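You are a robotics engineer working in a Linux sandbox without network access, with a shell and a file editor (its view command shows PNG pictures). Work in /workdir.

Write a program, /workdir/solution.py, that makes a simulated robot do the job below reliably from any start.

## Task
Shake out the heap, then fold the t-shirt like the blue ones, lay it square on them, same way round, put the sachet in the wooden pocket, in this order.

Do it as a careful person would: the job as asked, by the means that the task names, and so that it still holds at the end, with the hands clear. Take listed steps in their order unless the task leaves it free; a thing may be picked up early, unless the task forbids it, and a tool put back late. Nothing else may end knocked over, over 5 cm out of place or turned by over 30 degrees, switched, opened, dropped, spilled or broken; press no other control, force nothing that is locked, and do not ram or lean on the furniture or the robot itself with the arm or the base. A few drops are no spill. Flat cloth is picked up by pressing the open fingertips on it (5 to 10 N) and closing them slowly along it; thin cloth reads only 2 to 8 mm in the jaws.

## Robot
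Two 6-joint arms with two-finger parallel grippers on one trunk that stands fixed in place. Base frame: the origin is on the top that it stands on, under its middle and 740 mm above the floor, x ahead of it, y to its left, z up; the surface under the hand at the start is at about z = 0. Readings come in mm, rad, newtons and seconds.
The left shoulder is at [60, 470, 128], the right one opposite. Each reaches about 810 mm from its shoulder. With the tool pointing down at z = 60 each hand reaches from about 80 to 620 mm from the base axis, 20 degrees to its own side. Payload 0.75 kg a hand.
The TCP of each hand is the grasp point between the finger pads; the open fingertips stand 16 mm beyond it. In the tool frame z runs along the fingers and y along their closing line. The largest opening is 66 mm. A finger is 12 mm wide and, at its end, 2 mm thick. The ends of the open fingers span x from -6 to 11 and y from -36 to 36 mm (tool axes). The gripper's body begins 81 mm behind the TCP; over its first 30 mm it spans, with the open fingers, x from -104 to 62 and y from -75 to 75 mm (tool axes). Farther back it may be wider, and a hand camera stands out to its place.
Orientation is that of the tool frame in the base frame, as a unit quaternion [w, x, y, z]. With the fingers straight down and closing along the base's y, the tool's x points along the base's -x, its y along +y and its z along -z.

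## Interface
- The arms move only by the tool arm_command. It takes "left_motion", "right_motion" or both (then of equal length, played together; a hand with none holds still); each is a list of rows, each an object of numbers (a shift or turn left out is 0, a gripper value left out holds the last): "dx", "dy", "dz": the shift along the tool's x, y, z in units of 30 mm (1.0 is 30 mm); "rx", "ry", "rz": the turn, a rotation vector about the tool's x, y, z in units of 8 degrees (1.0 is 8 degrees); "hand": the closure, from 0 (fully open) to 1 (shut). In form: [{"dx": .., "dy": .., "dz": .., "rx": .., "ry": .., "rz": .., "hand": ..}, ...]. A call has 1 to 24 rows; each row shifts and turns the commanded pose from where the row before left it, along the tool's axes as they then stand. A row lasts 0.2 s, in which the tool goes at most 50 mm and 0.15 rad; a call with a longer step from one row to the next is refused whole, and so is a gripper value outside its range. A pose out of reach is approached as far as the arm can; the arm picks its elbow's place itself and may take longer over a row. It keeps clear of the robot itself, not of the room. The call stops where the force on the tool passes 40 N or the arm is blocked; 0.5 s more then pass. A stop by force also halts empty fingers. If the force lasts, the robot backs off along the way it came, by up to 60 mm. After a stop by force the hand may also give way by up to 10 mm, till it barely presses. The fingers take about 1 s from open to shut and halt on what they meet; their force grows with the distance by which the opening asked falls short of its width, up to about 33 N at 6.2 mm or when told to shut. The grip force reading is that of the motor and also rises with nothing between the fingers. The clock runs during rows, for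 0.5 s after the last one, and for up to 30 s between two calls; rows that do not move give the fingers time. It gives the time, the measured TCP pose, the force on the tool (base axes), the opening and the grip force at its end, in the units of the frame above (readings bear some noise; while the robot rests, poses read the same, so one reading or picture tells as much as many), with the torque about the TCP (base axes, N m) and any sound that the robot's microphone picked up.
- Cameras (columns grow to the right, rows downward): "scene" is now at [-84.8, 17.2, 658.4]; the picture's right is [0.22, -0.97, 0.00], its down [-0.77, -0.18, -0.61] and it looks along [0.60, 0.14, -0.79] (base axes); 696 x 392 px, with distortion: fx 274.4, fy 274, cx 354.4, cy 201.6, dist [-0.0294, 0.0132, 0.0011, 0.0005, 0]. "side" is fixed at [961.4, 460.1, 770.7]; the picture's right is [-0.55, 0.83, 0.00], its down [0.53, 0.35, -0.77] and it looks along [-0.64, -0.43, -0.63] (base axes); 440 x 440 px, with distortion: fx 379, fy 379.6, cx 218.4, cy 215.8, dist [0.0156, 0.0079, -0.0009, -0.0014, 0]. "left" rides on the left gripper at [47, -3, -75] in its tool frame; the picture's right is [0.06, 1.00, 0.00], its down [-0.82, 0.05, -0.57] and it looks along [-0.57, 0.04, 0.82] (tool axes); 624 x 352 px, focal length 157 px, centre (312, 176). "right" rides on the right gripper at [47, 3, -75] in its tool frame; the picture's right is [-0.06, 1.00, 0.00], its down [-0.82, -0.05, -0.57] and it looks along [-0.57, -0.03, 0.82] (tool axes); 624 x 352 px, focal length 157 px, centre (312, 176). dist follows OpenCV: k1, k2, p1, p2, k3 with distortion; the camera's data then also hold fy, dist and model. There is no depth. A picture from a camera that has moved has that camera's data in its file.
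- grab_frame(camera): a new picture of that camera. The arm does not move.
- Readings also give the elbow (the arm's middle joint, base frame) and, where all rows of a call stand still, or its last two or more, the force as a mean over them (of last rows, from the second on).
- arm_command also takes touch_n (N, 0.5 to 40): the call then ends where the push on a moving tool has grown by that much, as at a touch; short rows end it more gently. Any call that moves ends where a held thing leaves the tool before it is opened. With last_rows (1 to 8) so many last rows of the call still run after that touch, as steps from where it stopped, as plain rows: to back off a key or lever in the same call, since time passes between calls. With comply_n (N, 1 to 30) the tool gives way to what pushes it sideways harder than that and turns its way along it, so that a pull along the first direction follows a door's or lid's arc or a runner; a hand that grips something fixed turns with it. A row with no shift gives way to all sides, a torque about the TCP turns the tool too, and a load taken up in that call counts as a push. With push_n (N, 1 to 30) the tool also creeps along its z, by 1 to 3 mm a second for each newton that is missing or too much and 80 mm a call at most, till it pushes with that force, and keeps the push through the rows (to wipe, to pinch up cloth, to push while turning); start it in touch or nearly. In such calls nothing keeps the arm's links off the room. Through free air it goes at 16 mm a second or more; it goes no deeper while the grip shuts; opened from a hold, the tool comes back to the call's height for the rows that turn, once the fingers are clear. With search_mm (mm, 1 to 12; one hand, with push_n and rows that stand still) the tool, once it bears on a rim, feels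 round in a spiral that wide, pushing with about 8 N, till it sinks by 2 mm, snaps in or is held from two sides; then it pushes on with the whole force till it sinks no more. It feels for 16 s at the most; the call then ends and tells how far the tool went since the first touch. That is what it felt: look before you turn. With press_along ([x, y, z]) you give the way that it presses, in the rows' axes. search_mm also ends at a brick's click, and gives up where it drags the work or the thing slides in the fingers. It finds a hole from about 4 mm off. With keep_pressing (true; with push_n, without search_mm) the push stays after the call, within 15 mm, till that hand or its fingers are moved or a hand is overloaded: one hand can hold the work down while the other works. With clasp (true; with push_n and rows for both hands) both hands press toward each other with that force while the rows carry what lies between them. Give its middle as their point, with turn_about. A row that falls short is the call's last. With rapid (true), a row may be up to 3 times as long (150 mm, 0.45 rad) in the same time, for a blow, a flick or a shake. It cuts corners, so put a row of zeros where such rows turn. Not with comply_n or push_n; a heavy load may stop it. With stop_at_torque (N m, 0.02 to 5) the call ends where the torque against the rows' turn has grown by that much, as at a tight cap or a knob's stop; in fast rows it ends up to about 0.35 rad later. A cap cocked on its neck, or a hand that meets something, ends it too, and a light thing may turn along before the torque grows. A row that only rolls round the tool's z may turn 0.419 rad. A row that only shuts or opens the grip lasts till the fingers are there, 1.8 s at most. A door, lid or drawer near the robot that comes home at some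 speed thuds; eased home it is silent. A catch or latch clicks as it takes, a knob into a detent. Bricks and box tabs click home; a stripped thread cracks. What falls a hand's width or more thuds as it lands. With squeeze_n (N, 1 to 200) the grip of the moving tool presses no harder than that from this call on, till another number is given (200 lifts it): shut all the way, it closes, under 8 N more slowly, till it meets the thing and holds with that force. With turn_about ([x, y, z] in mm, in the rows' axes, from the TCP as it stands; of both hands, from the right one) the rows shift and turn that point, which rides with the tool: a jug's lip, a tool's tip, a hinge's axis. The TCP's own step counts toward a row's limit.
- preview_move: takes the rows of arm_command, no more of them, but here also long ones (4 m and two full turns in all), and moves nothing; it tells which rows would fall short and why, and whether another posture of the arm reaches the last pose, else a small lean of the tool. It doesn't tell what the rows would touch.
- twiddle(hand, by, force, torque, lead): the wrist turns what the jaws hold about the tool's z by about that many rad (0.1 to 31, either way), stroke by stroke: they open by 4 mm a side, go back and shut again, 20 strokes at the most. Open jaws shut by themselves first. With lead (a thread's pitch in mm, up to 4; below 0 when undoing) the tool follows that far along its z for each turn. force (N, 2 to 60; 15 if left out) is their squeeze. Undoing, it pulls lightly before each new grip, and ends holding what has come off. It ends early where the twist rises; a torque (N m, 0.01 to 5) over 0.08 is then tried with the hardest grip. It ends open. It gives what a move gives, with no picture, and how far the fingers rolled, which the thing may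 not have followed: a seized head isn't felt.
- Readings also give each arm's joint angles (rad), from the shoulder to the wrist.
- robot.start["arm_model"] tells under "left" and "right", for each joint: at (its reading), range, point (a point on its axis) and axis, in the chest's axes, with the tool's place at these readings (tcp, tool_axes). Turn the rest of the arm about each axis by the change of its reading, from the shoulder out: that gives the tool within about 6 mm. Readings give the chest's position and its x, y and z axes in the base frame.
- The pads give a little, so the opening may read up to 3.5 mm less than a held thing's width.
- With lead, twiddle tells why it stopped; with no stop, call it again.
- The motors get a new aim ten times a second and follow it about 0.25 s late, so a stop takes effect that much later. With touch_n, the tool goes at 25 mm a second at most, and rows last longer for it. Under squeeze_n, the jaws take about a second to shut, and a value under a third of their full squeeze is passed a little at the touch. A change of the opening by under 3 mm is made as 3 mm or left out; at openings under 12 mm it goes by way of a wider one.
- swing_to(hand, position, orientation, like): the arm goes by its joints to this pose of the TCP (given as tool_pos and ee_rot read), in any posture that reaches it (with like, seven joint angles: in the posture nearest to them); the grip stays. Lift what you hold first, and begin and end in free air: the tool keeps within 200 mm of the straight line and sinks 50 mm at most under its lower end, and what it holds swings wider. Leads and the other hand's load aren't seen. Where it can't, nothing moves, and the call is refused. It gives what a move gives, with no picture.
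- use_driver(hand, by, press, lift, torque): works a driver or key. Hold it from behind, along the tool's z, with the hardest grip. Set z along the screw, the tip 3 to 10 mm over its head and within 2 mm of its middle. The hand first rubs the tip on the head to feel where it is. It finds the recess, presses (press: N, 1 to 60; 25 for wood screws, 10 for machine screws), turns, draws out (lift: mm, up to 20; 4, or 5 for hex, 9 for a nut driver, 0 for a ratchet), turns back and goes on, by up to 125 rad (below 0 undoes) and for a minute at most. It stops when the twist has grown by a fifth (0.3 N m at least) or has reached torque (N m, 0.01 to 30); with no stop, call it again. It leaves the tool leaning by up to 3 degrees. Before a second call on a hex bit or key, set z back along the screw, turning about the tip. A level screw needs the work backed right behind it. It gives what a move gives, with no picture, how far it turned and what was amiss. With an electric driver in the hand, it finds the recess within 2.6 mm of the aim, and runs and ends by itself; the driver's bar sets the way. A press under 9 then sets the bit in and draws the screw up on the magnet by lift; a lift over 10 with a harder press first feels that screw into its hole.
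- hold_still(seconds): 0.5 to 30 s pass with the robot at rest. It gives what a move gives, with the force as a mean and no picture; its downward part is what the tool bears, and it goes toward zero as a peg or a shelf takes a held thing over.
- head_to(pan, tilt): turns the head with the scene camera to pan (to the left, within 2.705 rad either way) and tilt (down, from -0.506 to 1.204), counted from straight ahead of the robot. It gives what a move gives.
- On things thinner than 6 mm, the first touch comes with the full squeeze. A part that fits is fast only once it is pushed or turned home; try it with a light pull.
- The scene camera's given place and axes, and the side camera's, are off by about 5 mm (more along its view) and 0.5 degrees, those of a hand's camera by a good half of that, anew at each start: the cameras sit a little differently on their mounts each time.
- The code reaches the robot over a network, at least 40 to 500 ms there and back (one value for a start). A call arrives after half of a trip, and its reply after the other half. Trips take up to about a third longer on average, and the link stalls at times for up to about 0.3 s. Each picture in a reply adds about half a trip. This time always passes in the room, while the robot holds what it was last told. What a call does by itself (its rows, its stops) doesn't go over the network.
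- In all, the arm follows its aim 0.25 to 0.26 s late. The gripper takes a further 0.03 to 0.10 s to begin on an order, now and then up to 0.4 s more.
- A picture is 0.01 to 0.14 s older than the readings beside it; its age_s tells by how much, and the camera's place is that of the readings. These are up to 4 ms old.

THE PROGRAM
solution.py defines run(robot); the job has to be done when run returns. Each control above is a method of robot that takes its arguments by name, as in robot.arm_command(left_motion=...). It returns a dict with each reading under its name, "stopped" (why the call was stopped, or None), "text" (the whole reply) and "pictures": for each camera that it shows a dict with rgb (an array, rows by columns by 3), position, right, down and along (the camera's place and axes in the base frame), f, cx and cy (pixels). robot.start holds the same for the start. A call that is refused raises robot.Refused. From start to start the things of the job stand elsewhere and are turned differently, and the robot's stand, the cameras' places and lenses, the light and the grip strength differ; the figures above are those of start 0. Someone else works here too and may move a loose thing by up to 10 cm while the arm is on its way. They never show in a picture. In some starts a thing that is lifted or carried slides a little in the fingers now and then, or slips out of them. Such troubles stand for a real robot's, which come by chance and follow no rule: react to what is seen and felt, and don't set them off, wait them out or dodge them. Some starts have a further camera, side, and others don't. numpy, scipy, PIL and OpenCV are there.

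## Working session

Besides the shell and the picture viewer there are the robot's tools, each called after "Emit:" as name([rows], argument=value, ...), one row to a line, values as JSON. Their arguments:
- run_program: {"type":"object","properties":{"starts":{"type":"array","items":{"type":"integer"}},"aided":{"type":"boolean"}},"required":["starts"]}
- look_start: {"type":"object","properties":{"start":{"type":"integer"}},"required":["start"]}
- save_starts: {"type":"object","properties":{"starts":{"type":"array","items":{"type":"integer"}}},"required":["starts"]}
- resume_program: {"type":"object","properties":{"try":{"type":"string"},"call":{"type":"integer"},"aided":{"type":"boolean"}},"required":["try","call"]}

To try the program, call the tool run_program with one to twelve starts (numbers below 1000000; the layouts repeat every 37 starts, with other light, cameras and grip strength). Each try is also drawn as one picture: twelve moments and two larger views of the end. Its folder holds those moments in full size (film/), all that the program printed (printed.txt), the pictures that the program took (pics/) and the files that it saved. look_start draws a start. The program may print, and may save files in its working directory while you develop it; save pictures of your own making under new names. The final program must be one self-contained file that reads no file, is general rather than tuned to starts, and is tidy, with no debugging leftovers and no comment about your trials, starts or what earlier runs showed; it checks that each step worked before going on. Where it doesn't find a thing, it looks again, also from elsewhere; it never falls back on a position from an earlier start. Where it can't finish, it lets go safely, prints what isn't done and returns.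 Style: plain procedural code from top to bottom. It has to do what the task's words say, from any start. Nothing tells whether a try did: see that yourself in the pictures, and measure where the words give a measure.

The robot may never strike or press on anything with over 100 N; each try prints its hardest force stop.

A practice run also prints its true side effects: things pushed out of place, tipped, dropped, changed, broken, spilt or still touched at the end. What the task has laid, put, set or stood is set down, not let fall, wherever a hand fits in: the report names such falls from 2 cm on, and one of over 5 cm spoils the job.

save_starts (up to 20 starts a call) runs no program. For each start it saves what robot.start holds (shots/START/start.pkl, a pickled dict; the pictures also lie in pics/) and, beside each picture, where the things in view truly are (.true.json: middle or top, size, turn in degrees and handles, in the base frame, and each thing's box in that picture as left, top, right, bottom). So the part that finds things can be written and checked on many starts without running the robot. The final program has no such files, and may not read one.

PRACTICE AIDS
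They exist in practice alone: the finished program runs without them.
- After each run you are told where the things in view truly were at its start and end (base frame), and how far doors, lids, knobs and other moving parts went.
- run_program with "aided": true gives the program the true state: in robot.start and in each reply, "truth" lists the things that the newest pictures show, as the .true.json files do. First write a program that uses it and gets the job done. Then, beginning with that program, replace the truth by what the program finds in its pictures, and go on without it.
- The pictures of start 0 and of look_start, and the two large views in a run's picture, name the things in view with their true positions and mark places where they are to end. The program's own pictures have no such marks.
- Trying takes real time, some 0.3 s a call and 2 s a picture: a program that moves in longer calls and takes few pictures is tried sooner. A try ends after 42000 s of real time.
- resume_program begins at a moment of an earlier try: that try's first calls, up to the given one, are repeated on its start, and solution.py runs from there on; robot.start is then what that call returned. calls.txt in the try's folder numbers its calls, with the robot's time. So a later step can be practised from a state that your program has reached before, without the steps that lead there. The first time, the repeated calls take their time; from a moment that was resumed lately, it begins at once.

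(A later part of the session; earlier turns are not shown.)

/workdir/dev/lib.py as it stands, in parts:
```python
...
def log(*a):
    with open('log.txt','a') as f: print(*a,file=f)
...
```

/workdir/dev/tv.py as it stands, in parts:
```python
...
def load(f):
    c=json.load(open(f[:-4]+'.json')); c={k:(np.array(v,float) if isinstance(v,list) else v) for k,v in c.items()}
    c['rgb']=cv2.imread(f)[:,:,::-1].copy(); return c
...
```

View /workdir/view/m.png

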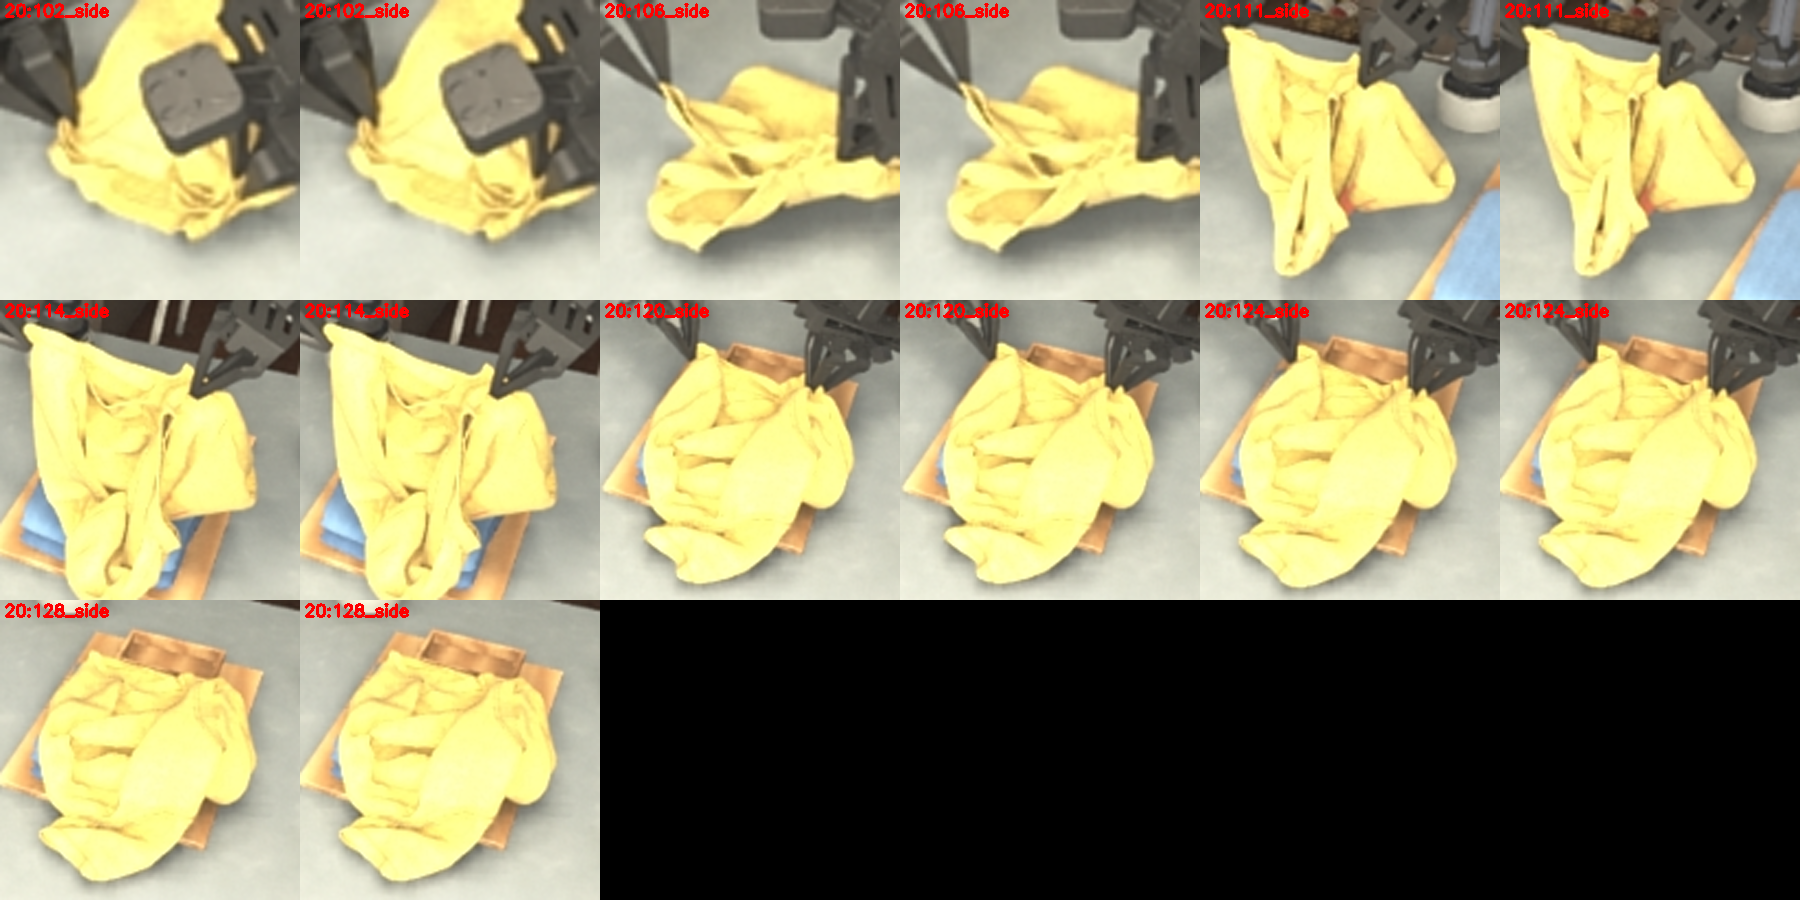

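```bash
cd /workdir && H=360 python3 dev/sheet.py runs/014_start20 $(ls runs/014_start20/pics | grep _side.png | sed 's/_.*//' | tail -8 | sed 's/^0*//') $(ls runs/014_start20/pics | grep _left.png | sed 's/_.*//' | tail -1 | sed 's/^0*//'); tail -12 runs/014_start20/log.txt | cut -c1-420
```

```text
   on pile {'collar': np.float64(-79.8), 'far': np.float64(110.4), 'near_v': np.float64(54.5), 'far_v': np.float64(4.6), 'width': np.float64(136.3)}
   truth {'centre': [313.0, 195.0, 65.0], 'corners': [[224.0, 111.0, 80.0], [401.0, 93.0, 61.0], [404.0, 293.0, 55.0], [243.0, 290.0, 84.0]], 'top_z': 105.0, 'own_corners': [[220.0, 171.0, 83.0], [237.0, 231.0, 80.0], [326.0, 195.0, 66.0], [288.0, 200.0, 55.0]], 'lies_open': 0.27, 'neck': [216.0, 209.0, 85.0]}
[laid] t=145.5 stop=None
    l p=[233.2 248.8  95.9] err=[ 1.6 -1.1  5.3] ang=[-0.9 -0.5 -0.1] F=[0.1, 0.1, 2.2] w=4.0 g=32.7
    r p=[227.3  92.6  85.7] err=[ 3.5  1.5 -3. ] ang=[-0.5 -0.3  0. ] F=[1.6, 5.8, 0.1] w=4.6 g=33.3
   on pile {'collar': np.float64(-83.5), 'far': np.float64(109.4), 'near_v': np.float64(22.5), 'far_v': np.float64(-17.7), 'width': np.float64(148.1)}
   truth {'centre': [312.0, 175.0, 63.0], 'corners': [[235.0, 260.0, 67.0], [224.0, 86.0, 74.0], [401.0, 78.0, 51.0], [402.0, 276.0, 67.0]], 'top_z': 105.0, 'own_corners': [[219.0, 146.0, 77.0], [236.0, 204.0, 73.0], [327.0, 176.0, 64.0], [288.0, 177.0, 55.0]], 'lies_open': 0.26, 'neck': [217.0, 183.0, 81.0]}
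[set] t=146.8 stop=None
    l p=[229.2 248.3  78.1] err=[ 1.6 -1.5  5.5] ang=[-0.9 -0.7 -0. ] F=[0.6, 0.1, 3.1] w=4.0 g=33.2
    r p=[223.8  93.   79.8] err=[4.  2.  9.1] ang=[ 0.5 -0.8  0. ] F=[1.8, 3.4, 2.1] w=4.6 g=33.0
   truth {'centre': [309.0, 174.0, 61.0], 'corners': [[215.0, 260.0, 60.0], [204.0, 79.0, 52.0], [397.0, 76.0, 52.0], [402.0, 275.0, 68.0]], 'top_z': 90.0, 'own_corners': [[207.0, 146.0, 59.0], [223.0, 204.0, 63.0], [326.0, 175.0, 63.0], [286.0, 176.0, 55.0]], 'lies_open': 0.28, 'neck': [204.0, 182.0, 64.0]}
   on pile {'collar': np.float64(-112.1), 'far': np.float64(107.4), 'near_v': np.float64(-15.9), 'far_v': np.float64(-12.9), 'width': np.float64(203.6)}
```

View /workdir/view/m.png

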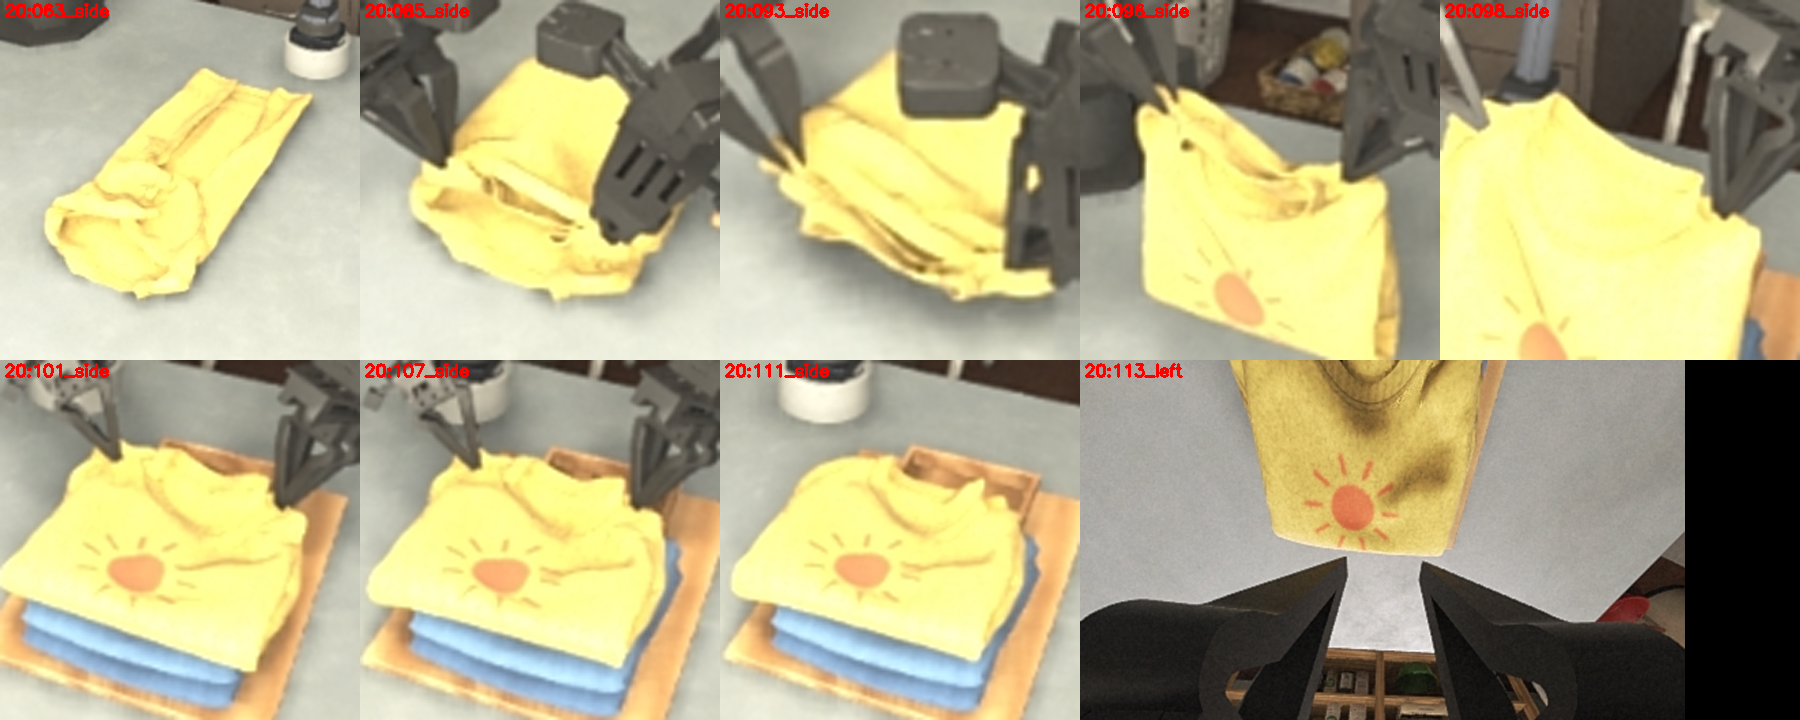

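```bash
cd /workdir && python3 - <<'E'
import cv2,numpy as np,glob
fs=sum([glob.glob(p) for p in ['runs/016_start20/pics/106_*.png','runs/016_start20/pics/107_*.png','runs/017_start20/pics/107_*.png','runs/017_start20/pics/108_*.png','runs/017_start20/pics/103_*.png','runs/017_start20/pics/104_*.png']],[])
ims=[]
for f in fs:
    im=cv2.imread(f); im=cv2.resize(im,None,fx=1.4,fy=1.4); cv2.putText(im,f[5:8]+f[-14:],(4,20),0,0.7,(0,0,255),2); ims.append(im)
cv2.imwrite('view/m.png',np.vstack([np.hstack(ims[i:i+2]) for i in range(0,len(ims),2)]))
E
```

```text
(no output)
```

View /workdir/view/m.png

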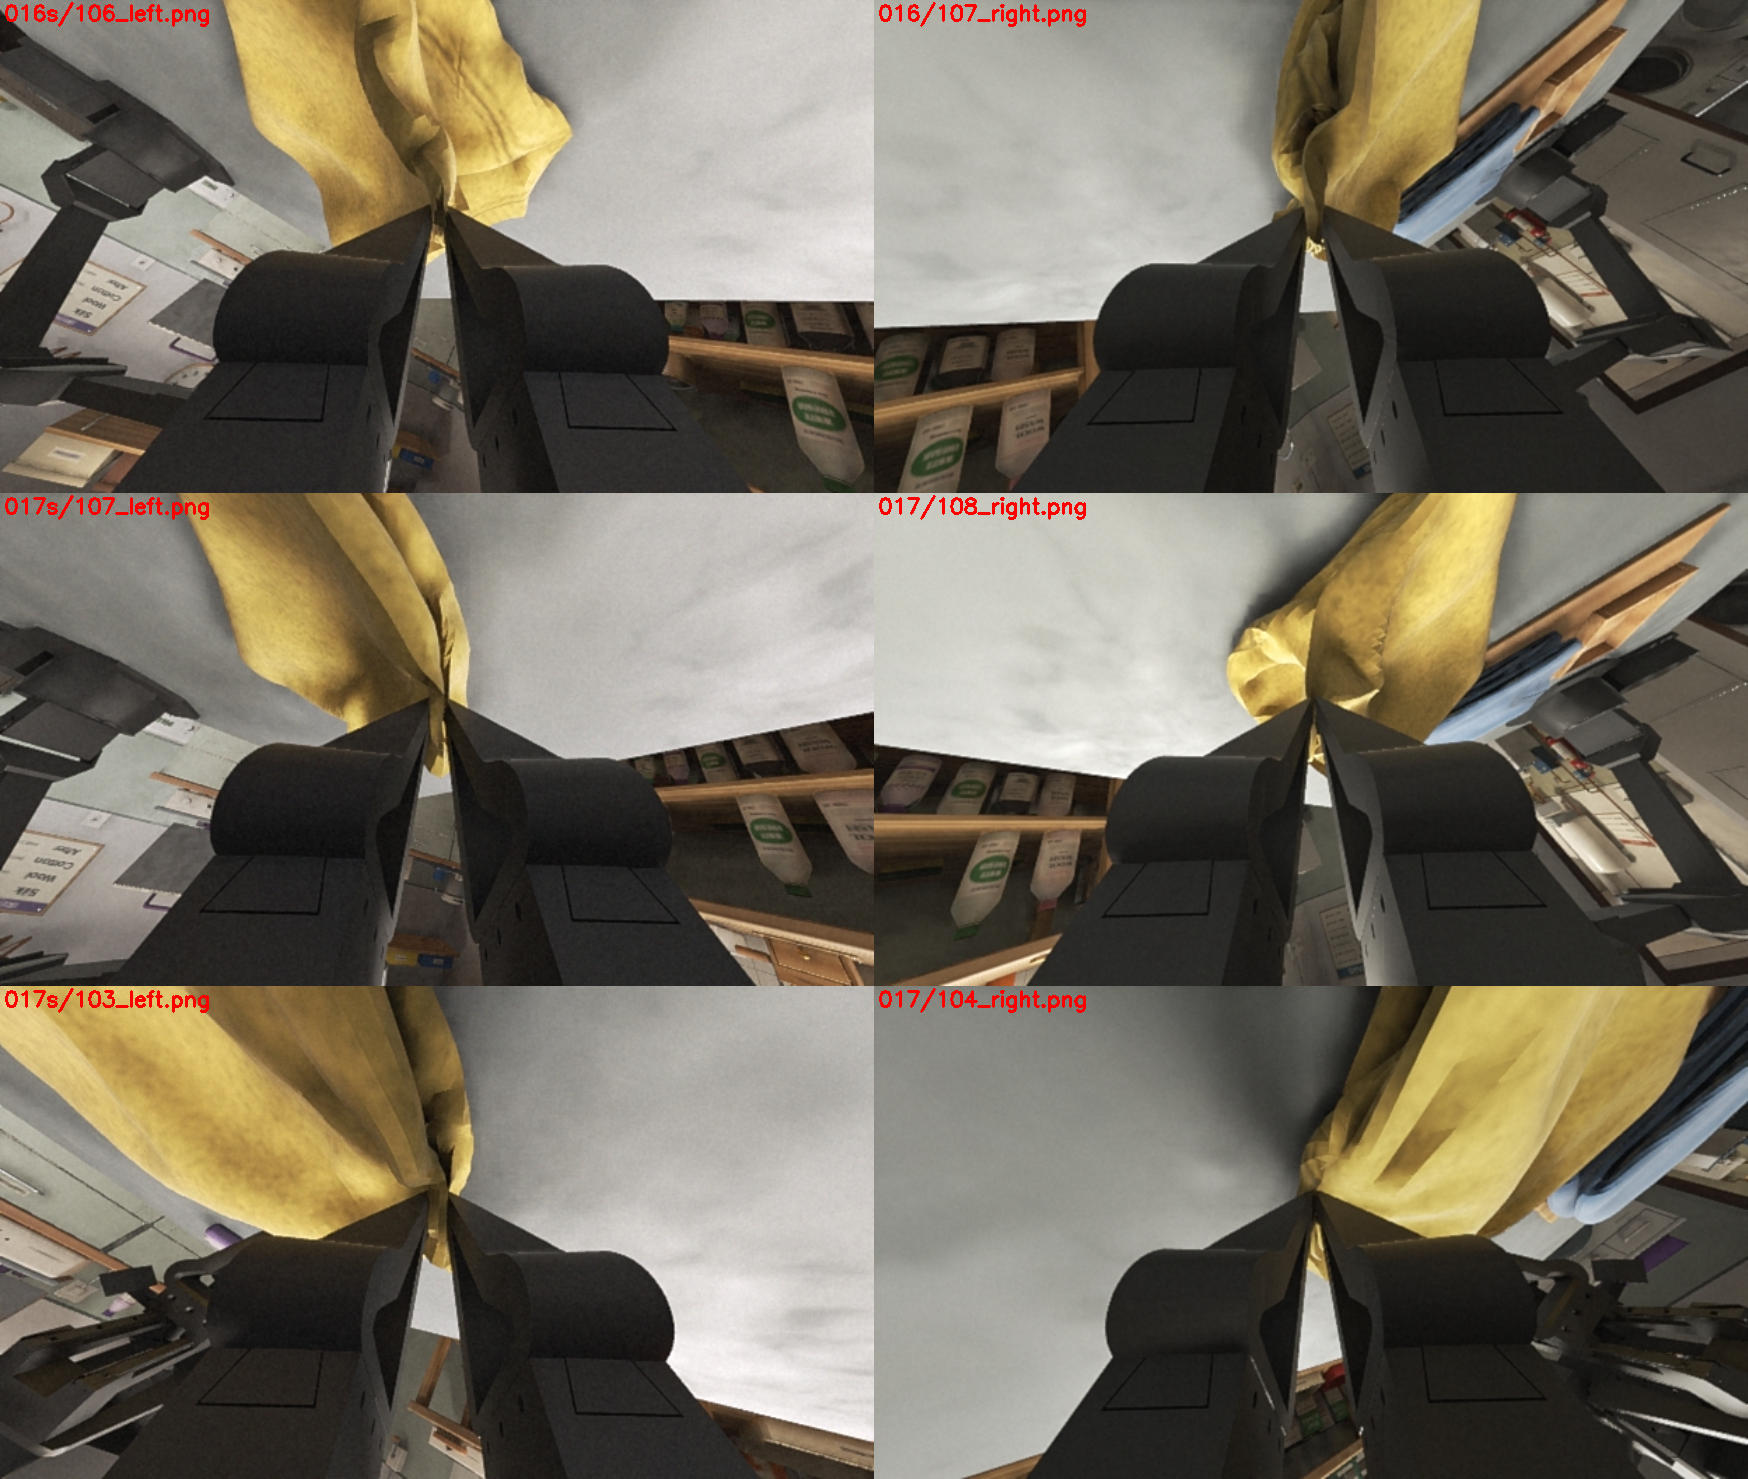

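```bash
cd /workdir && for s in 4 5 6 20 21 27 32; do echo "== $s"; grep -E "match left" runs/014_start$s/log.txt | sed 's/ *match left//; s/ miss.*//' | tr '\n' ' '; echo;  grep -E "match right" runs/014_start$s/log.txt | sed 's/ *match right//; s/ miss.*//' | tr '\n' ' '; echo; grep -E "true board|   board|work pose|   at |== " runs/014_start$s/log.txt | cut -c1-200; done
```

```text
== 4
 [ 4. -4.]  [14. -4.]  [14. -2.]  [ 2. -8.]  [-8. -2.] 
 [6. 8.]  [10. 12.]  [10.  8.]  [ 4. 18.]  [ 2. 12.] 
   true board [261.0, 345.0, 8.0] -4.0
== corners 47.2
== sleeves 68.1
work pose (np.float64(9.014986632565357), array([140., 220.,  -5.]), array([700.16473878, 626.82846879]))
== slide 104.1
   board [252.6 344.3  -4.5] by hand [264.6 344.3  -3. ]
   at [140.39111435 227.69550766  -3.60945838] goal [140. 220.  -5.] torque [-0.23, -0.02, 0.19]
   true board [149.0, 227.0, 9.0] -4.0
== hem 118.2 [316.37488348 211.35478256  -3.79211368] {'name': 'folded blue t-shirt', 'centre': [326.0, 213.0, 39.0], 'size': [189.0, 229.0, 21.0], 'yaw': 87.0, 'tilt': 0, 'foot_top_z': [29.0, 50.0]}
== lay 139.1
== 5
 [  2. -10.]  [ 10. -14.]  [  2. -14.]  [  0. -14.]  [-12.  -6.] 
 [ 2. -6.]  [8. 0.]  [8. 0.]  [ 2. 10.]  [ 4. 10.] 
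   true board [395.0, 301.0, 8.0] 12.0
== corners 49.4
== sleeves 70.9
work pose (np.float64(19.239550929753825), array([120., 200.,   0.]), array([699.08082508, 610.56858747]))
== slide 100.3
   board [394.7 311.8  11.3] by hand [396.2 301.3  12.8]
   at [ 1.16268955e+02  2.07801849e+02 -6.56215031e-02] goal [120. 200.   0.] torque [-0.14, 0.01, 0.04]
   true board [122.0, 196.0, 8.0] 1.0
   at [117.3662874  200.13230163   1.38010348] goal [120. 200.   0.] torque [-0.24, -0.12, 0.22]
   true board [122.0, 189.0, 9.0] 2.0
== hem 118.4 [294.54544282 201.23602017   1.55373581] {'name': 'folded blue t-shirt', 'centre': [299.0, 192.0, 39.0], 'size': [189.0, 229.0, 21.0], 'yaw': 93.0, 'tilt': 0, 'foot_top_z': [29.0, 50.0]}
== lay 141.2
== 6
 [-6. -8.]  [-4. -2.]  [-4. -6.]  [ 6. 10.]  [-10.   0.] 
 [-8. -4.]  [-12.  -6.]  [-8. -2.]  [  4. -18.]  [  4. -16.]  [0. 4.] 
   true board [212.0, 323.0, 8.0] 4.0
== corners 50.4
== sleeves 72.7
work pose (np.float64(9.458761290652218), array([140., 220., -10.]), array([673.17797744, 619.4542724 ]))
== slide 102.7
   board [214.4 327.9   4.1] by hand [197.9 323.4  10.1]
   at [138.85113612 216.92774453  -7.99068817] goal [140. 220. -10.] torque [0.01, -0.07, 0.24]
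   true board [134.0, 215.0, 9.0] -8.0
== hem 117.0 [311.63639013 190.99446394  -8.14495979] {'name': 'folded blue t-shirt', 'centre': [310.0, 187.0, 39.0], 'size': [189.0, 229.0, 21.0], 'yaw': 83.0, 'tilt': 0, 'foot_top_z': [29.0, 50.0]}
== lay 147.9
== 20
 [ 2. -8.]  [2. 2.]  [ 2. -6.]  [14.  2.]  [ 2. -4.] 
 [  0. -10.]  [ 6. -6.]  [ 2. -6.]  [ 2. -2.]  [-12.   4.] 
   true board [342.0, 379.0, 8.0] 19.0
== corners 48.0
== sleeves 68.9
work pose (np.float64(20.974505502838973), array([120., 200.,   0.]), array([699.08082508, 610.56858747]))
== slide 93.2
   board [337.4 383.8  18.6] by hand [337.4 376.3  20.1]
   at [120.08183523 195.70075203   1.24568473] goal [120. 200.   0.] torque [0.13, -0.1, 0.14]
   true board [125.0, 192.0, 9.0] 1.0
== hem 108.3 [297.53034538 197.1568885    1.25052246] {'name': 'folded blue t-shirt', 'centre': [302.0, 193.0, 39.0], 'size': [189.0, 229.0, 21.0], 'yaw': 92.0, 'tilt': 0, 'foot_top_z': [29.0, 50.0]}
== lay 128.6
== 21
 [ -8. -10.]  [-8. -8.]  [ -8. -14.]  [-2. -6.]  [-12.  -6.] 
 [ -6. -12.]  [-2. -6.]  [-6. -4.]  [-2. -2.]  [-4. -8.] 
   true board [212.0, 385.0, 8.0] -20.0
== corners 50.6
== sleeves 73.9
work pose (np.float64(14.003246006627638), array([130., 220.,  -5.]), array([694.79835895, 624.50822498]))
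== slide 105.6
   board [212.9 396.  -19.1] by hand [203.9 384.  -17.6]
   at None goal [130. 220.  -5.] torque [-0.13, -0.13, 0.16]
   true board [127.0, 212.0, 9.0] -4.0
== hem 120.7 [305.8889996  207.41611117  -3.50362128] {'name': 'folded blue t-shirt', 'centre': [303.0, 197.0, 39.0], 'size': [189.0, 229.0, 21.0], 'yaw': 87.0, 'tilt': 0, 'foot_top_z': [29.0, 50.0]}
== lay 144.1
== 27
 [-6. -4.]  [ 0. -2.]  [ 2. -2.]  [-6. -4.]  [-4. -6.] 
 [-2. -4.]  [-8.  0.]  [-10.   0.]  [-10.  -4.]  [-6. 12.]  [4. 6.] 
   true board [378.0, 421.0, 8.0] 14.0
== corners 50.9
== sleeves 71.1
work pose (np.float64(61.87036902780412), array([130., 220.,   0.]), array([721.35566817, 632.32428389]))
== slide 95.8
   board [375.2 418.6  15.1] by hand [382.7 420.1  12.1]
   at [152.73264809 222.22877321   1.45510644] goal [130. 220.   0.] torque [-0.13, -0.06, 0.18]
   true board [151.0, 224.0, 8.0] 1.0
   at [131.57714299 216.52318775  -1.59599242] goal [130. 220.   0.] torque [0.14, 0.09, 0.01]
   true board [132.0, 218.0, 8.0] -2.0
== hem 113.9 [309.75796638 209.13151365  -1.46137973] {'name': 'folded blue t-shirt', 'centre': [309.0, 209.0, 39.0], 'size': [189.0, 229.0, 21.0], 'yaw': 89.0, 'tilt': 0, 'foot_top_z': [29.0, 50.0]}
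== lay 140.9
== 32
 [0. 8.]  [4. 8.]  [0. 4.]  [-4. -4.]  [-10.   2.] 
 [-2.  6.]  [-10.   8.]  [-4. 10.]  [-10.   6.]  [ 2. 14.] 
   true board [287.0, 387.0, 8.0] -1.0
== corners 46.1
== sleeves 66.0
work pose (np.float64(10.595718129211793), array([160., 230., -10.]), array([692.60210261, 634.0277826 ]))
== slide 98.3
   board [286.3 379.1  -0.7] by hand [298.3 394.1  -5.2]
   at [158.29704062 242.22435032  -9.08624979] goal [160. 230. -10.] torque [0.04, -0.18, 0.2]
   true board [157.0, 248.0, 10.0] -9.0
   at [158.21890666 229.17949488  -8.71530043] goal [160. 230. -10.] torque [0.01, -0.1, 0.34]
   true board [156.0, 236.0, 11.0] -9.0
== hem 113.2 [332.61785891 199.60103799  -8.64986823] {'name': 'folded blue t-shirt', 'centre': [331.0, 205.0, 39.0], 'size': [189.0, 229.0, 21.0], 'yaw': 82.0, 'tilt': 0, 'foot_top_z': [29.0, 50.0]}
== lay 133.9
```

```bash
cd /workdir && cat runs/014_start17/log.txt | cut -c1-220 | head -90; cat runs/014_start20/printed.txt | head; cat runs/014_start20/calls.txt | head -80
```

```text
layout 17 {'cu': 55, 'yaw': 12, 'p6': 6}
   true board [259.0, 370.0, 8.0] -10.0
state {'frame': [364.82, 59.39, -164.82], 'width': 98.79, 'length': 119.45, 'cover': 0.18, 'area': 29536.0, 'hem': 13.02, 'span': [-116.76, 119.8]}
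   truth {'centre': [327.0, 45.0, 32.0], 'corners': [[252.0, 123.0, 2.0], [355.0, -74.0, 3.0], [401.0, -41.0, 4.0], [327.0, 172.0, 8.0]], 'top_z': 111.0, 'own_corners': [[402.0, 19.0, 1.0], [332.0, 39.0, 1.0], [318.0, 15
place [165. -55.] clear 93
   lag {'left': array([ 1.6, -2.6,  8.7]), 'right': array([2.7, 1. , 7.9])}
[down] t=12.1 stop=None
    l p=[319.9 157.7  18.4] err=[ 4.7 -7.  14.9] ang=[-1.7 -1.1  0.1] F=[-0.1, -0.1, 12.7] w=36.2 g=0.1
    r p=[346.7 -61.5  21.1] err=[ 4.   2.  18.2] ang=[ 1.1 -0.8 -0.5] F=[-7.2, -9.6, 21.7] w=35.8 g=0.1
[pinch] t=15.0 stop=None
    l p=[319.3 155.8  18.6] err=[ 4.1 -8.9 15.1] ang=[-2.1 -1.4  0.1] F=[-2.0, -2.0, 14.9] w=4.0 g=24.0
    r p=[345.1 -58.4  21.3] err=[ 2.4  5.1 15.9] ang=[ 1.8 -1.  -0.1] F=[-1.9, -1.9, 12.4] w=2.2 g=23.9
   half 185 pull -2.1
   half 203 pull 7.4
state {'frame': [483.16, -33.26, -174.72], 'width': 316.16, 'length': 311.57, 'cover': 0.77, 'area': 104052.0, 'hem': 1.78, 'span': [-225.02, 210.89]}
   truth {'centre': [286.0, -49.0, 10.0], 'corners': [[150.0, 155.0, 9.0], [172.0, -271.0, 14.0], [496.0, -191.0, 2.0], [468.0, 120.0, 11.0]], 'top_z': 43.0, 'own_corners': [[496.0, -191.0, 2.0], [468.0, 120.0, 11.0], [1
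place [120. -55.] clear 44
   match left [0. 0.] miss 75 of 2113
   side, edge [3.0, -5.0]
   match right [  0. -12.] miss 35 of 2095
   side, edge [3.0, 6.0]
   lag {'left': array([ 2.4, -1.8,  5.5]), 'right': array([-0.2,  1.3,  5.4])}
[down] t=37.5 stop=None
    l p=[464.8 111.   15.5] err=[ 3.8 -3.1 10.8] ang=[-0.7 -0.6 -0.1] F=[1.6, -0.9, 6.6] w=26.6 g=0.1
    r p=[ 495.5 -188.3   16. ] err=[ 1.2  2.3 10.9] ang=[ 0.8 -0.3 -0. ] F=[-1.6, -0.7, 13.1] w=25.7 g=0.1
[pinch] t=40.2 stop=None
    l p=[461.  109.   15.4] err=[ 9.4 -4.4 15.6] ang=[-1.6 -1.3  0.5] F=[8.8, -5.1, 13.8] w=2.2 g=23.7
    r p=[ 491.4 -189.2   15. ] err=[6.5 2.1 9.9] ang=[ 1.3 -1.  -0.5] F=[7.3, 2.3, 10.1] w=0.0 g=19.0
   MISSED ['right']
   match right [  8. -12.] miss 32 of 2268
   side, edge [4.0, 4.0]
   lag {'right': array([-4.8,  0.7,  1.6])}
[down] t=45.1 stop=None
    r p=[ 501.1 -189.2   16.4] err=[-2.9  2.1  7.5] ang=[0.5 0.2 0.1] F=[-5.0, -2.7, 6.8] w=32.2 g=0.0
[pinch] t=48.2 stop=None
    r p=[ 499.2 -190.    14.9] err=[ 6.7  2.1 10.5] ang=[ 1.3 -1.2 -0.6] F=[7.8, 2.3, 10.4] w=0.0 g=18.1
   MISSED ['right']
   match right [ 12. -12.] miss 35 of 2397
   side, edge [4.0, 6.0]
   lag {'right': array([-3.8, -0.3,  1.5])}
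[down] t=53.1 stop=None
    r p=[ 506.1 -189.    16.8] err=[-1.9  1.2  7.9] ang=[ 0.3  0.2 -0. ] F=[-8.1, -4.8, 6.2] w=38.2 g=0.0
[pinch] t=55.8 stop=None
    r p=[ 504.9 -191.9   14.6] err=[10.5 -0.8 11. ] ang=[ 1.3 -1.8 -0.8] F=[12.5, 2.7, 11.4] w=0.0 g=18.2
   MISSED ['right']
[failed] t=55.8 stop=None
    l p=[459.2 109.3  15.6] err=[ 7.6 -4.1 15.8] ang=[-1.6 -1.2  0.3] F=[3.9, -1.1, 11.9] w=2.2 g=23.7
    r p=[ 504.9 -191.9   14.6] err=[10.5 -0.8 11. ] ang=[ 1.3 -1.8 -0.8] F=[12.5, 2.7, 11.4] w=0.0 g=18.2
state {'frame': [488.23, -28.94, -174.52], 'width': 318.65, 'length': 315.15, 'cover': 0.78, 'area': 107940.0, 'hem': 1.93, 'span': [-225.14, 214.95]}
   truth {'centre': [293.0, -47.0, 8.0], 'corners': [[148.0, 160.0, 7.0], [185.0, -275.0, 12.0], [511.0, -189.0, 2.0], [473.0, 127.0, 9.0]], 'top_z': 41.0, 'own_corners': [[511.0, -189.0, 2.0], [473.0, 127.0, 9.0], [161.
place [120. -55.] clear 43
   match left [0. 2.] miss 41 of 2076
   side, edge [4.0, -1.0]
   match right [  2. -14.] miss 39 of 2168
   side, edge [4.0, 5.0]
   lag {'left': array([ 1.7, -2.8,  5.5]), 'right': array([-0.4,  2.6,  5.7])}
[down] t=67.2 stop=None
    l p=[465.4 122.3  15.2] err=[ 2.  -3.2 10.4] ang=[-0.7 -0.5 -0.1] F=[0.1, -0.7, 13.5] w=26.6 g=0.0
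    r p=[ 508.  -188.    15.7] err=[ 0.4  3.3 11. ] ang=[ 0.7 -0.4 -0.2] F=[-0.4, -0.9, 9.7] w=25.9 g=0.0
[pinch] t=70.1 stop=None
    l p=[461.8 120.   15.3] err=[ 7.8 -4.4 10.5] ang=[-1.5 -1.3  0.4] F=[9.3, -4.1, 10.9] w=2.2 g=24.2
    r p=[ 507.7 -191.    14.5] err=[ 9.5  1.4 10.3] ang=[ 1.3 -1.6 -0.8] F=[12.3, 4.7, 8.3] w=0.0 g=18.5
   MISSED ['right']
   match right [  2. -14.] miss 27 of 2284
   side, edge [4.0, 4.0]
   lag {'right': array([-0.3,  2.1,  6.5])}
[down] t=75.3 stop=None
    r p=[ 506.  -187.3   15.9] err=[ 0.6  3.7 12. ] ang=[ 0.8 -0.4  0.1] F=[0.6, -1.5, 14.6] w=31.7 g=0.0
[pinch] t=78.1 stop=None
    r p=[ 503.8 -191.    14.6] err=[ 9.8  1.3 10.7] ang=[ 1.4 -1.6 -0.6] F=[12.6, 3.4, 10.1] w=0.0 g=18.4
   MISSED ['right']
   match right [  2. -14.] miss 32 of 2403
   side, edge [4.0, 6.0]
   lag {'right': array([-0.7,  2.2,  7.5])}
[down] t=83.2 stop=None
    r p=[ 507.7 -187.8   16.1] err=[ 0.9  3.1 13.2] ang=[ 0.8 -0.4 -0.2] F=[-0.8, -1.7, 15.1] w=37.4 g=0.0
[pinch] t=86.1 stop=None
    r p=[ 504.  -192.    14.7] err=[10.7  0.5 11.8] ang=[ 1.6 -1.8 -1. ] F=[12.4, 3.4, 11.0] w=0.0 g=17.3
   MISSED ['right']
[failed] t=86.1 stop=None
    l p=[460.  120.8  15.5] err=[ 6.  -3.6 10.7] ang=[-1.3 -1.3  0.3] F=[3.5, -1.9, 9.5] w=2.2 g=23.4
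    r p=[ 504.  -192.    14.7] err=[10.7  0.5 11.8] ang=[ 1.6 -1.8 -1. ] F=[12.4, 3.4, 11.0] w=0.0 g=17.3
state {'frame': [489.74, -27.53, -174.56], 'width': 319.55, 'length': 317.79, 'cover': 0.79, 'area': 108992.0, 'hem': 1.9, 'span': [-223.14, 216.62]}
   truth {'centre': [294.0, -46.0, 8.0], 'corners': [[148.0, 160.0, 7.0], [187.0, -275.0, 12.0], [510.0, -190.0, 2.0], [476.0, 128.0, 9.0]], 'top_z': 41.0, 'own_corners': [[510.0, -190.0, 2.0], [476.0, 128.0, 9.0], [161.
place [120. -55.] clear 44
   match left [0. 2.] miss 40 of 2127
   side, edge [6.0, 2.0]
   match right [  2. -14.] miss 39 of 2106
   side, edge [2.0, 6.0]
   lag {'left': array([ 2.2, -1.2,  8.6]), 'right': array([-2.2,  1.6,  3.9])}
1 1.9 s arm_command
2 3.2 s head_to
3 3.2 s grab_frame
4 7.2 s arm_command
5 7.3 s grab_frame
6 7.6 s grab_frame
7 9.1 s arm_command
8 10.5 s arm_command
9 13.1 s arm_command
10 16.6 s arm_command
11 17.4 s arm_command
12 19.6 s arm_command
13 23.8 s arm_command
14 27.0 s arm_command
15 27.0 s grab_frame
16 29.5 s arm_command
17 29.5 s grab_frame
18 29.8 s grab_frame
19 31.0 s arm_command
20 32.2 s arm_command
21 34.6 s arm_command
22 38.4 s arm_command
23 39.9 s arm_command
24 44.8 s arm_command
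25 48.0 s arm_command
26 48.0 s grab_frame
27 50.2 s arm_command
28 50.2 s grab_frame
29 50.5 s grab_frame
30 51.7 s arm_command
31 52.9 s arm_command
32 55.2 s arm_command
33 56.7 s arm_command
34 59.1 s arm_command
35 63.1 s arm_command
36 65.9 s arm_command
37 68.9 s arm_command
38 69.0 s grab_frame
39 71.0 s arm_command
40 71.0 s grab_frame
41 71.3 s grab_frame
42 72.5 s arm_command
43 74.2 s arm_command
44 77.0 s arm_command
45 78.3 s arm_command
46 82.0 s arm_command
47 86.6 s arm_command
48 90.0 s arm_command
49 93.2 s arm_command
50 93.3 s grab_frame
51 93.6 s grab_frame
52 96.0 s arm_command
53 96.0 s grab_frame
54 97.4 s arm_command
55 99.2 s arm_command
56 103.8 s arm_command
57 103.8 s grab_frame
58 105.9 s arm_command
59 108.3 s arm_command
60 108.3 s grab_frame
61 110.8 s arm_command
62 110.9 s grab_frame
63 111.2 s grab_frame
64 112.4 s arm_command
65 113.5 s arm_command
66 116.3 s arm_command
67 120.8 s arm_command
68 120.9 s grab_frame
69 121.2 s grab_frame
70 122.3 s arm_command
71 122.4 s grab_frame
72 123.8 s arm_command
73 124.9 s arm_command
74 127.5 s arm_command
75 128.6 s arm_command
76 128.7 s grab_frame
77 128.9 s grab_frame
78 129.2 s grab_frame
79 131.6 s arm_command
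80 131.6 s grab_frame
```

```bash
cd /workdir && python3 - <<'E'
import re,glob,numpy as np
F=[]
for f in glob.glob('runs/01[2-7]_*/log.txt'):
    L=open(f).read().splitlines()
    for i,l in enumerate(L):
        if re.match(r'\[(laid|shaken|hem down)\]',l):
            for k in (1,2):
                m=re.search(r'F=\[(.*?)\]',L[i+k]) if i+k<len(L) else None
                if m: F.append((float(m.group(1).split(',')[2]),f[5:17],l[:8]))
F.sort(); print(F[:3],F[-8:])
M=[]
for f in glob.glob('runs/01[3-7]_*/log.txt'):
    for m in re.finditer(r'miss (\d+) of (\d+)',open(f).read()): M.append((round(int(m.group(1))/max(1,int(m.group(2))),3),f[5:17]))
M.sort(); print(len(M),M[len(M)//2],M[-12:])
import json
P=np.array([[t['centre'] for t in json.load(open(f'shots/{n}/pics/000_scene.true.json'))['things'] if t['name']=='sachet'] or [[np.nan]*3] for n in range(37)])[:,0]
print(np.nanmin(P,0),np.nanmax(P,0),np.isnan(P[:,0]).sum())
E
grep -h -A1 "STOPPED" runs/01[2-7]_*/log.txt | grep STOPPED | cut -c1-260; cat dev/ps.py dev/fin.py
```

```text
[(-9.6, '013_start21/', '[shaken]'), (-9.2, '014_start4/l', '[shaken]'), (-8.9, '013_start17/', '[shaken]')] [(3.4, '014_start21/', '[laid] t'), (3.4, '014_start4/l', '[laid] t'), (3.5, '014_start5/l', '[laid] t'), (3.7, '013_start5/l', '[laid] t'), (4.0, '014_start21/', '[laid] t'), (4.0, '014_start32/', '[laid] t'), (5.0, '013_start27/', '[laid] t'), (5.5, '014_start32/', '[laid] t')]
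155 (0.018, '014_start20/') [(0.037, '014_start4/l'), (0.038, '013_start5/l'), (0.041, '014_start5/l'), (0.042, '014_start5/l'), (0.042, '014_start6/l'), (0.044, '014_start5/l'), (0.05, '013_start6/l'), (0.05, '014_start21/'), (0.05, '014_start27/'), (0.055, '014_start27/'), (0.056, '014_start5/l'), (0.071, '015_start20/')]
[  60. -472.   11.] [ 568. -237.   11.] 0
   STOPPED stopped in row 3 (left hand): the force on the tool passed its limit at 54 N (the readings are from after the stop); the commanded pose is now the measured one []
   STOPPED stopped in row 3 (left hand): the force on the tool passed its limit at 48 N (the readings are from after the stop); the commanded pose is now the measured one []
   STOPPED None ['left hand out of reach, approached as far as the arm can: row 19 (row 19: joint 6 at its end (1 is at the shoulder); short by 8.0 mm and 0.122 rad)']
   STOPPED None ['left hand out of reach, approached as far as the arm can: row 6 (row 6: joint 6 at its end (1 is at the shoulder); short by 21.0 mm and 0.244 rad)']
   STOPPED None ['left hand out of reach, approached as far as the arm can: row 4 (row 4: joint 6 at its end (1 is at the shoulder); short by 4.0 mm and 0.052 rad)']
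   STOPPED None ['left hand out of reach, approached as far as the arm can: row 6 (row 6: joint 6 at its end (1 is at the shoulder); short by 20.0 mm and 0.244 rad)']
   STOPPED None ['left hand out of reach, approached as far as the arm can: row 1 (row 1: joint 6 at its end (1 is at the shoulder); short by 6.0 mm and 0.262 rad)']
   STOPPED None ['left hand out of reach, approached as far as the arm can: row 11 (row 11: joint 6 at its end (1 is at the shoulder); short by 13.0 mm and 0.192 rad)']
   STOPPED None ['left hand out of reach, approached as far as the arm can: row 1 (row 1: joint 6 at its end (1 is at the shoulder); short by 9.0 mm and 0.244 rad)']
   STOPPED None ['left hand out of reach, approached as far as the arm can: row 6 (row 6: joint 6 at its end (1 is at the shoulder); short by 12.0 mm and 0.227 rad)']
   STOPPED stopped in row 10 (right hand): the held thing left the tool; the commanded pose is now the measured one []
   STOPPED stopped in row 2 (left hand): the force on the tool passed its limit at 49 N (the readings are from after the stop); the commanded pose is now the measured one []
   STOPPED stopped in row 5 (right hand): the held thing left the tool; the commanded pose is now the measured one []
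   STOPPED None ["left hand out of reach, approached as far as the arm can: row 2 (row 2: the arm would meet the robot's body; short by 4.0 mm and 0.0 rad)"]
   STOPPED stopped in row 3 (right hand): the force on the tool passed its limit at 44 N (the readings are from after the stop); the commanded pose is now the measured one []
   STOPPED stopped in row 4 (right hand): the held thing left the tool; the commanded pose is now the measured one []
   STOPPED stopped in row 2 (right hand): the force on the tool passed its limit at 46 N (the readings are from after the stop); the commanded pose is now the measured one []
import re,sys,glob,numpy as np
for r in sys.argv[1:]:
    L=open(r+'/log.txt').read().splitlines(); cur=None; D={}
    for l in L:
        m=re.match(r'\[(\w+)\] t=([\d.]+)',l)
        if m: cur=m.group(1); t=m.group(2); continue
        m=re.match(r'\s+([lr]) p=\[(.*?)\] err=\[(.*?)\] ang=.*F=\[(.*?)\] w=([\d.]+) g=([-\d.]+)',l)
        if m:
            h=m.group(1); p=np.array(m.group(2).split(),float); e=np.array(m.group(3).split(),float); F=np.array(m.group(4).split(','),float)
            if cur=='down': D[h]=(p,e,F)
            if cur=='pinch':
                p0,e0,F0=D[h]; rr=np.hypot(p[0]-60,p[1]-(470 if h=='l' else -470))
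                print(f"{r[-7:]} {t:>6} {h} r={rr:4.0f} down z={p0[2]:5.1f} e={e0[2]:5.1f} F={F0[2]:5.1f} | shut z={p[2]:5.1f} dz={p[2]-p0[2]:5.1f} e={e[2]:5.1f} F={F[2]:5.1f} w={m.group(5)} g={m.group(6)}",'MISS' if float(m.group(5))<0.7 else '')
"""fin.py runs.. : last scene picture about the pile, as top view on z=70, with side crop"""
import sys,glob,re; sys.path.insert(0,'/workdir/dev')
from tv import *
ims=[]
for r in sys.argv[1:]:
    f=sorted(glob.glob(r+'/pics/*_scene.png'))[-1]; c=load(f)
    t=json.load(open(f"/workdir/shots/{int(r.rstrip('/').split('start')[-1])%37}/pics/000_scene.true.json"))['things']
    p=[x for x in t if x['name']=='linen board'][0]['centre']
    im=top(c,65,(p[0]-140,p[0]+230),(p[1]-185,p[1]+185),370/400)[:400,:400,::-1].copy()
    cv2.putText(im,r.split('/')[-1],(4,16),0,0.55,(0,0,255),2); ims.append(im)
while len(ims)%4: ims.append(ims[0]*0)
cv2.imwrite('/workdir/view/m.png',np.vstack([np.hstack(ims[i:i+4]) for i in range(0,len(ims),4)]))
```

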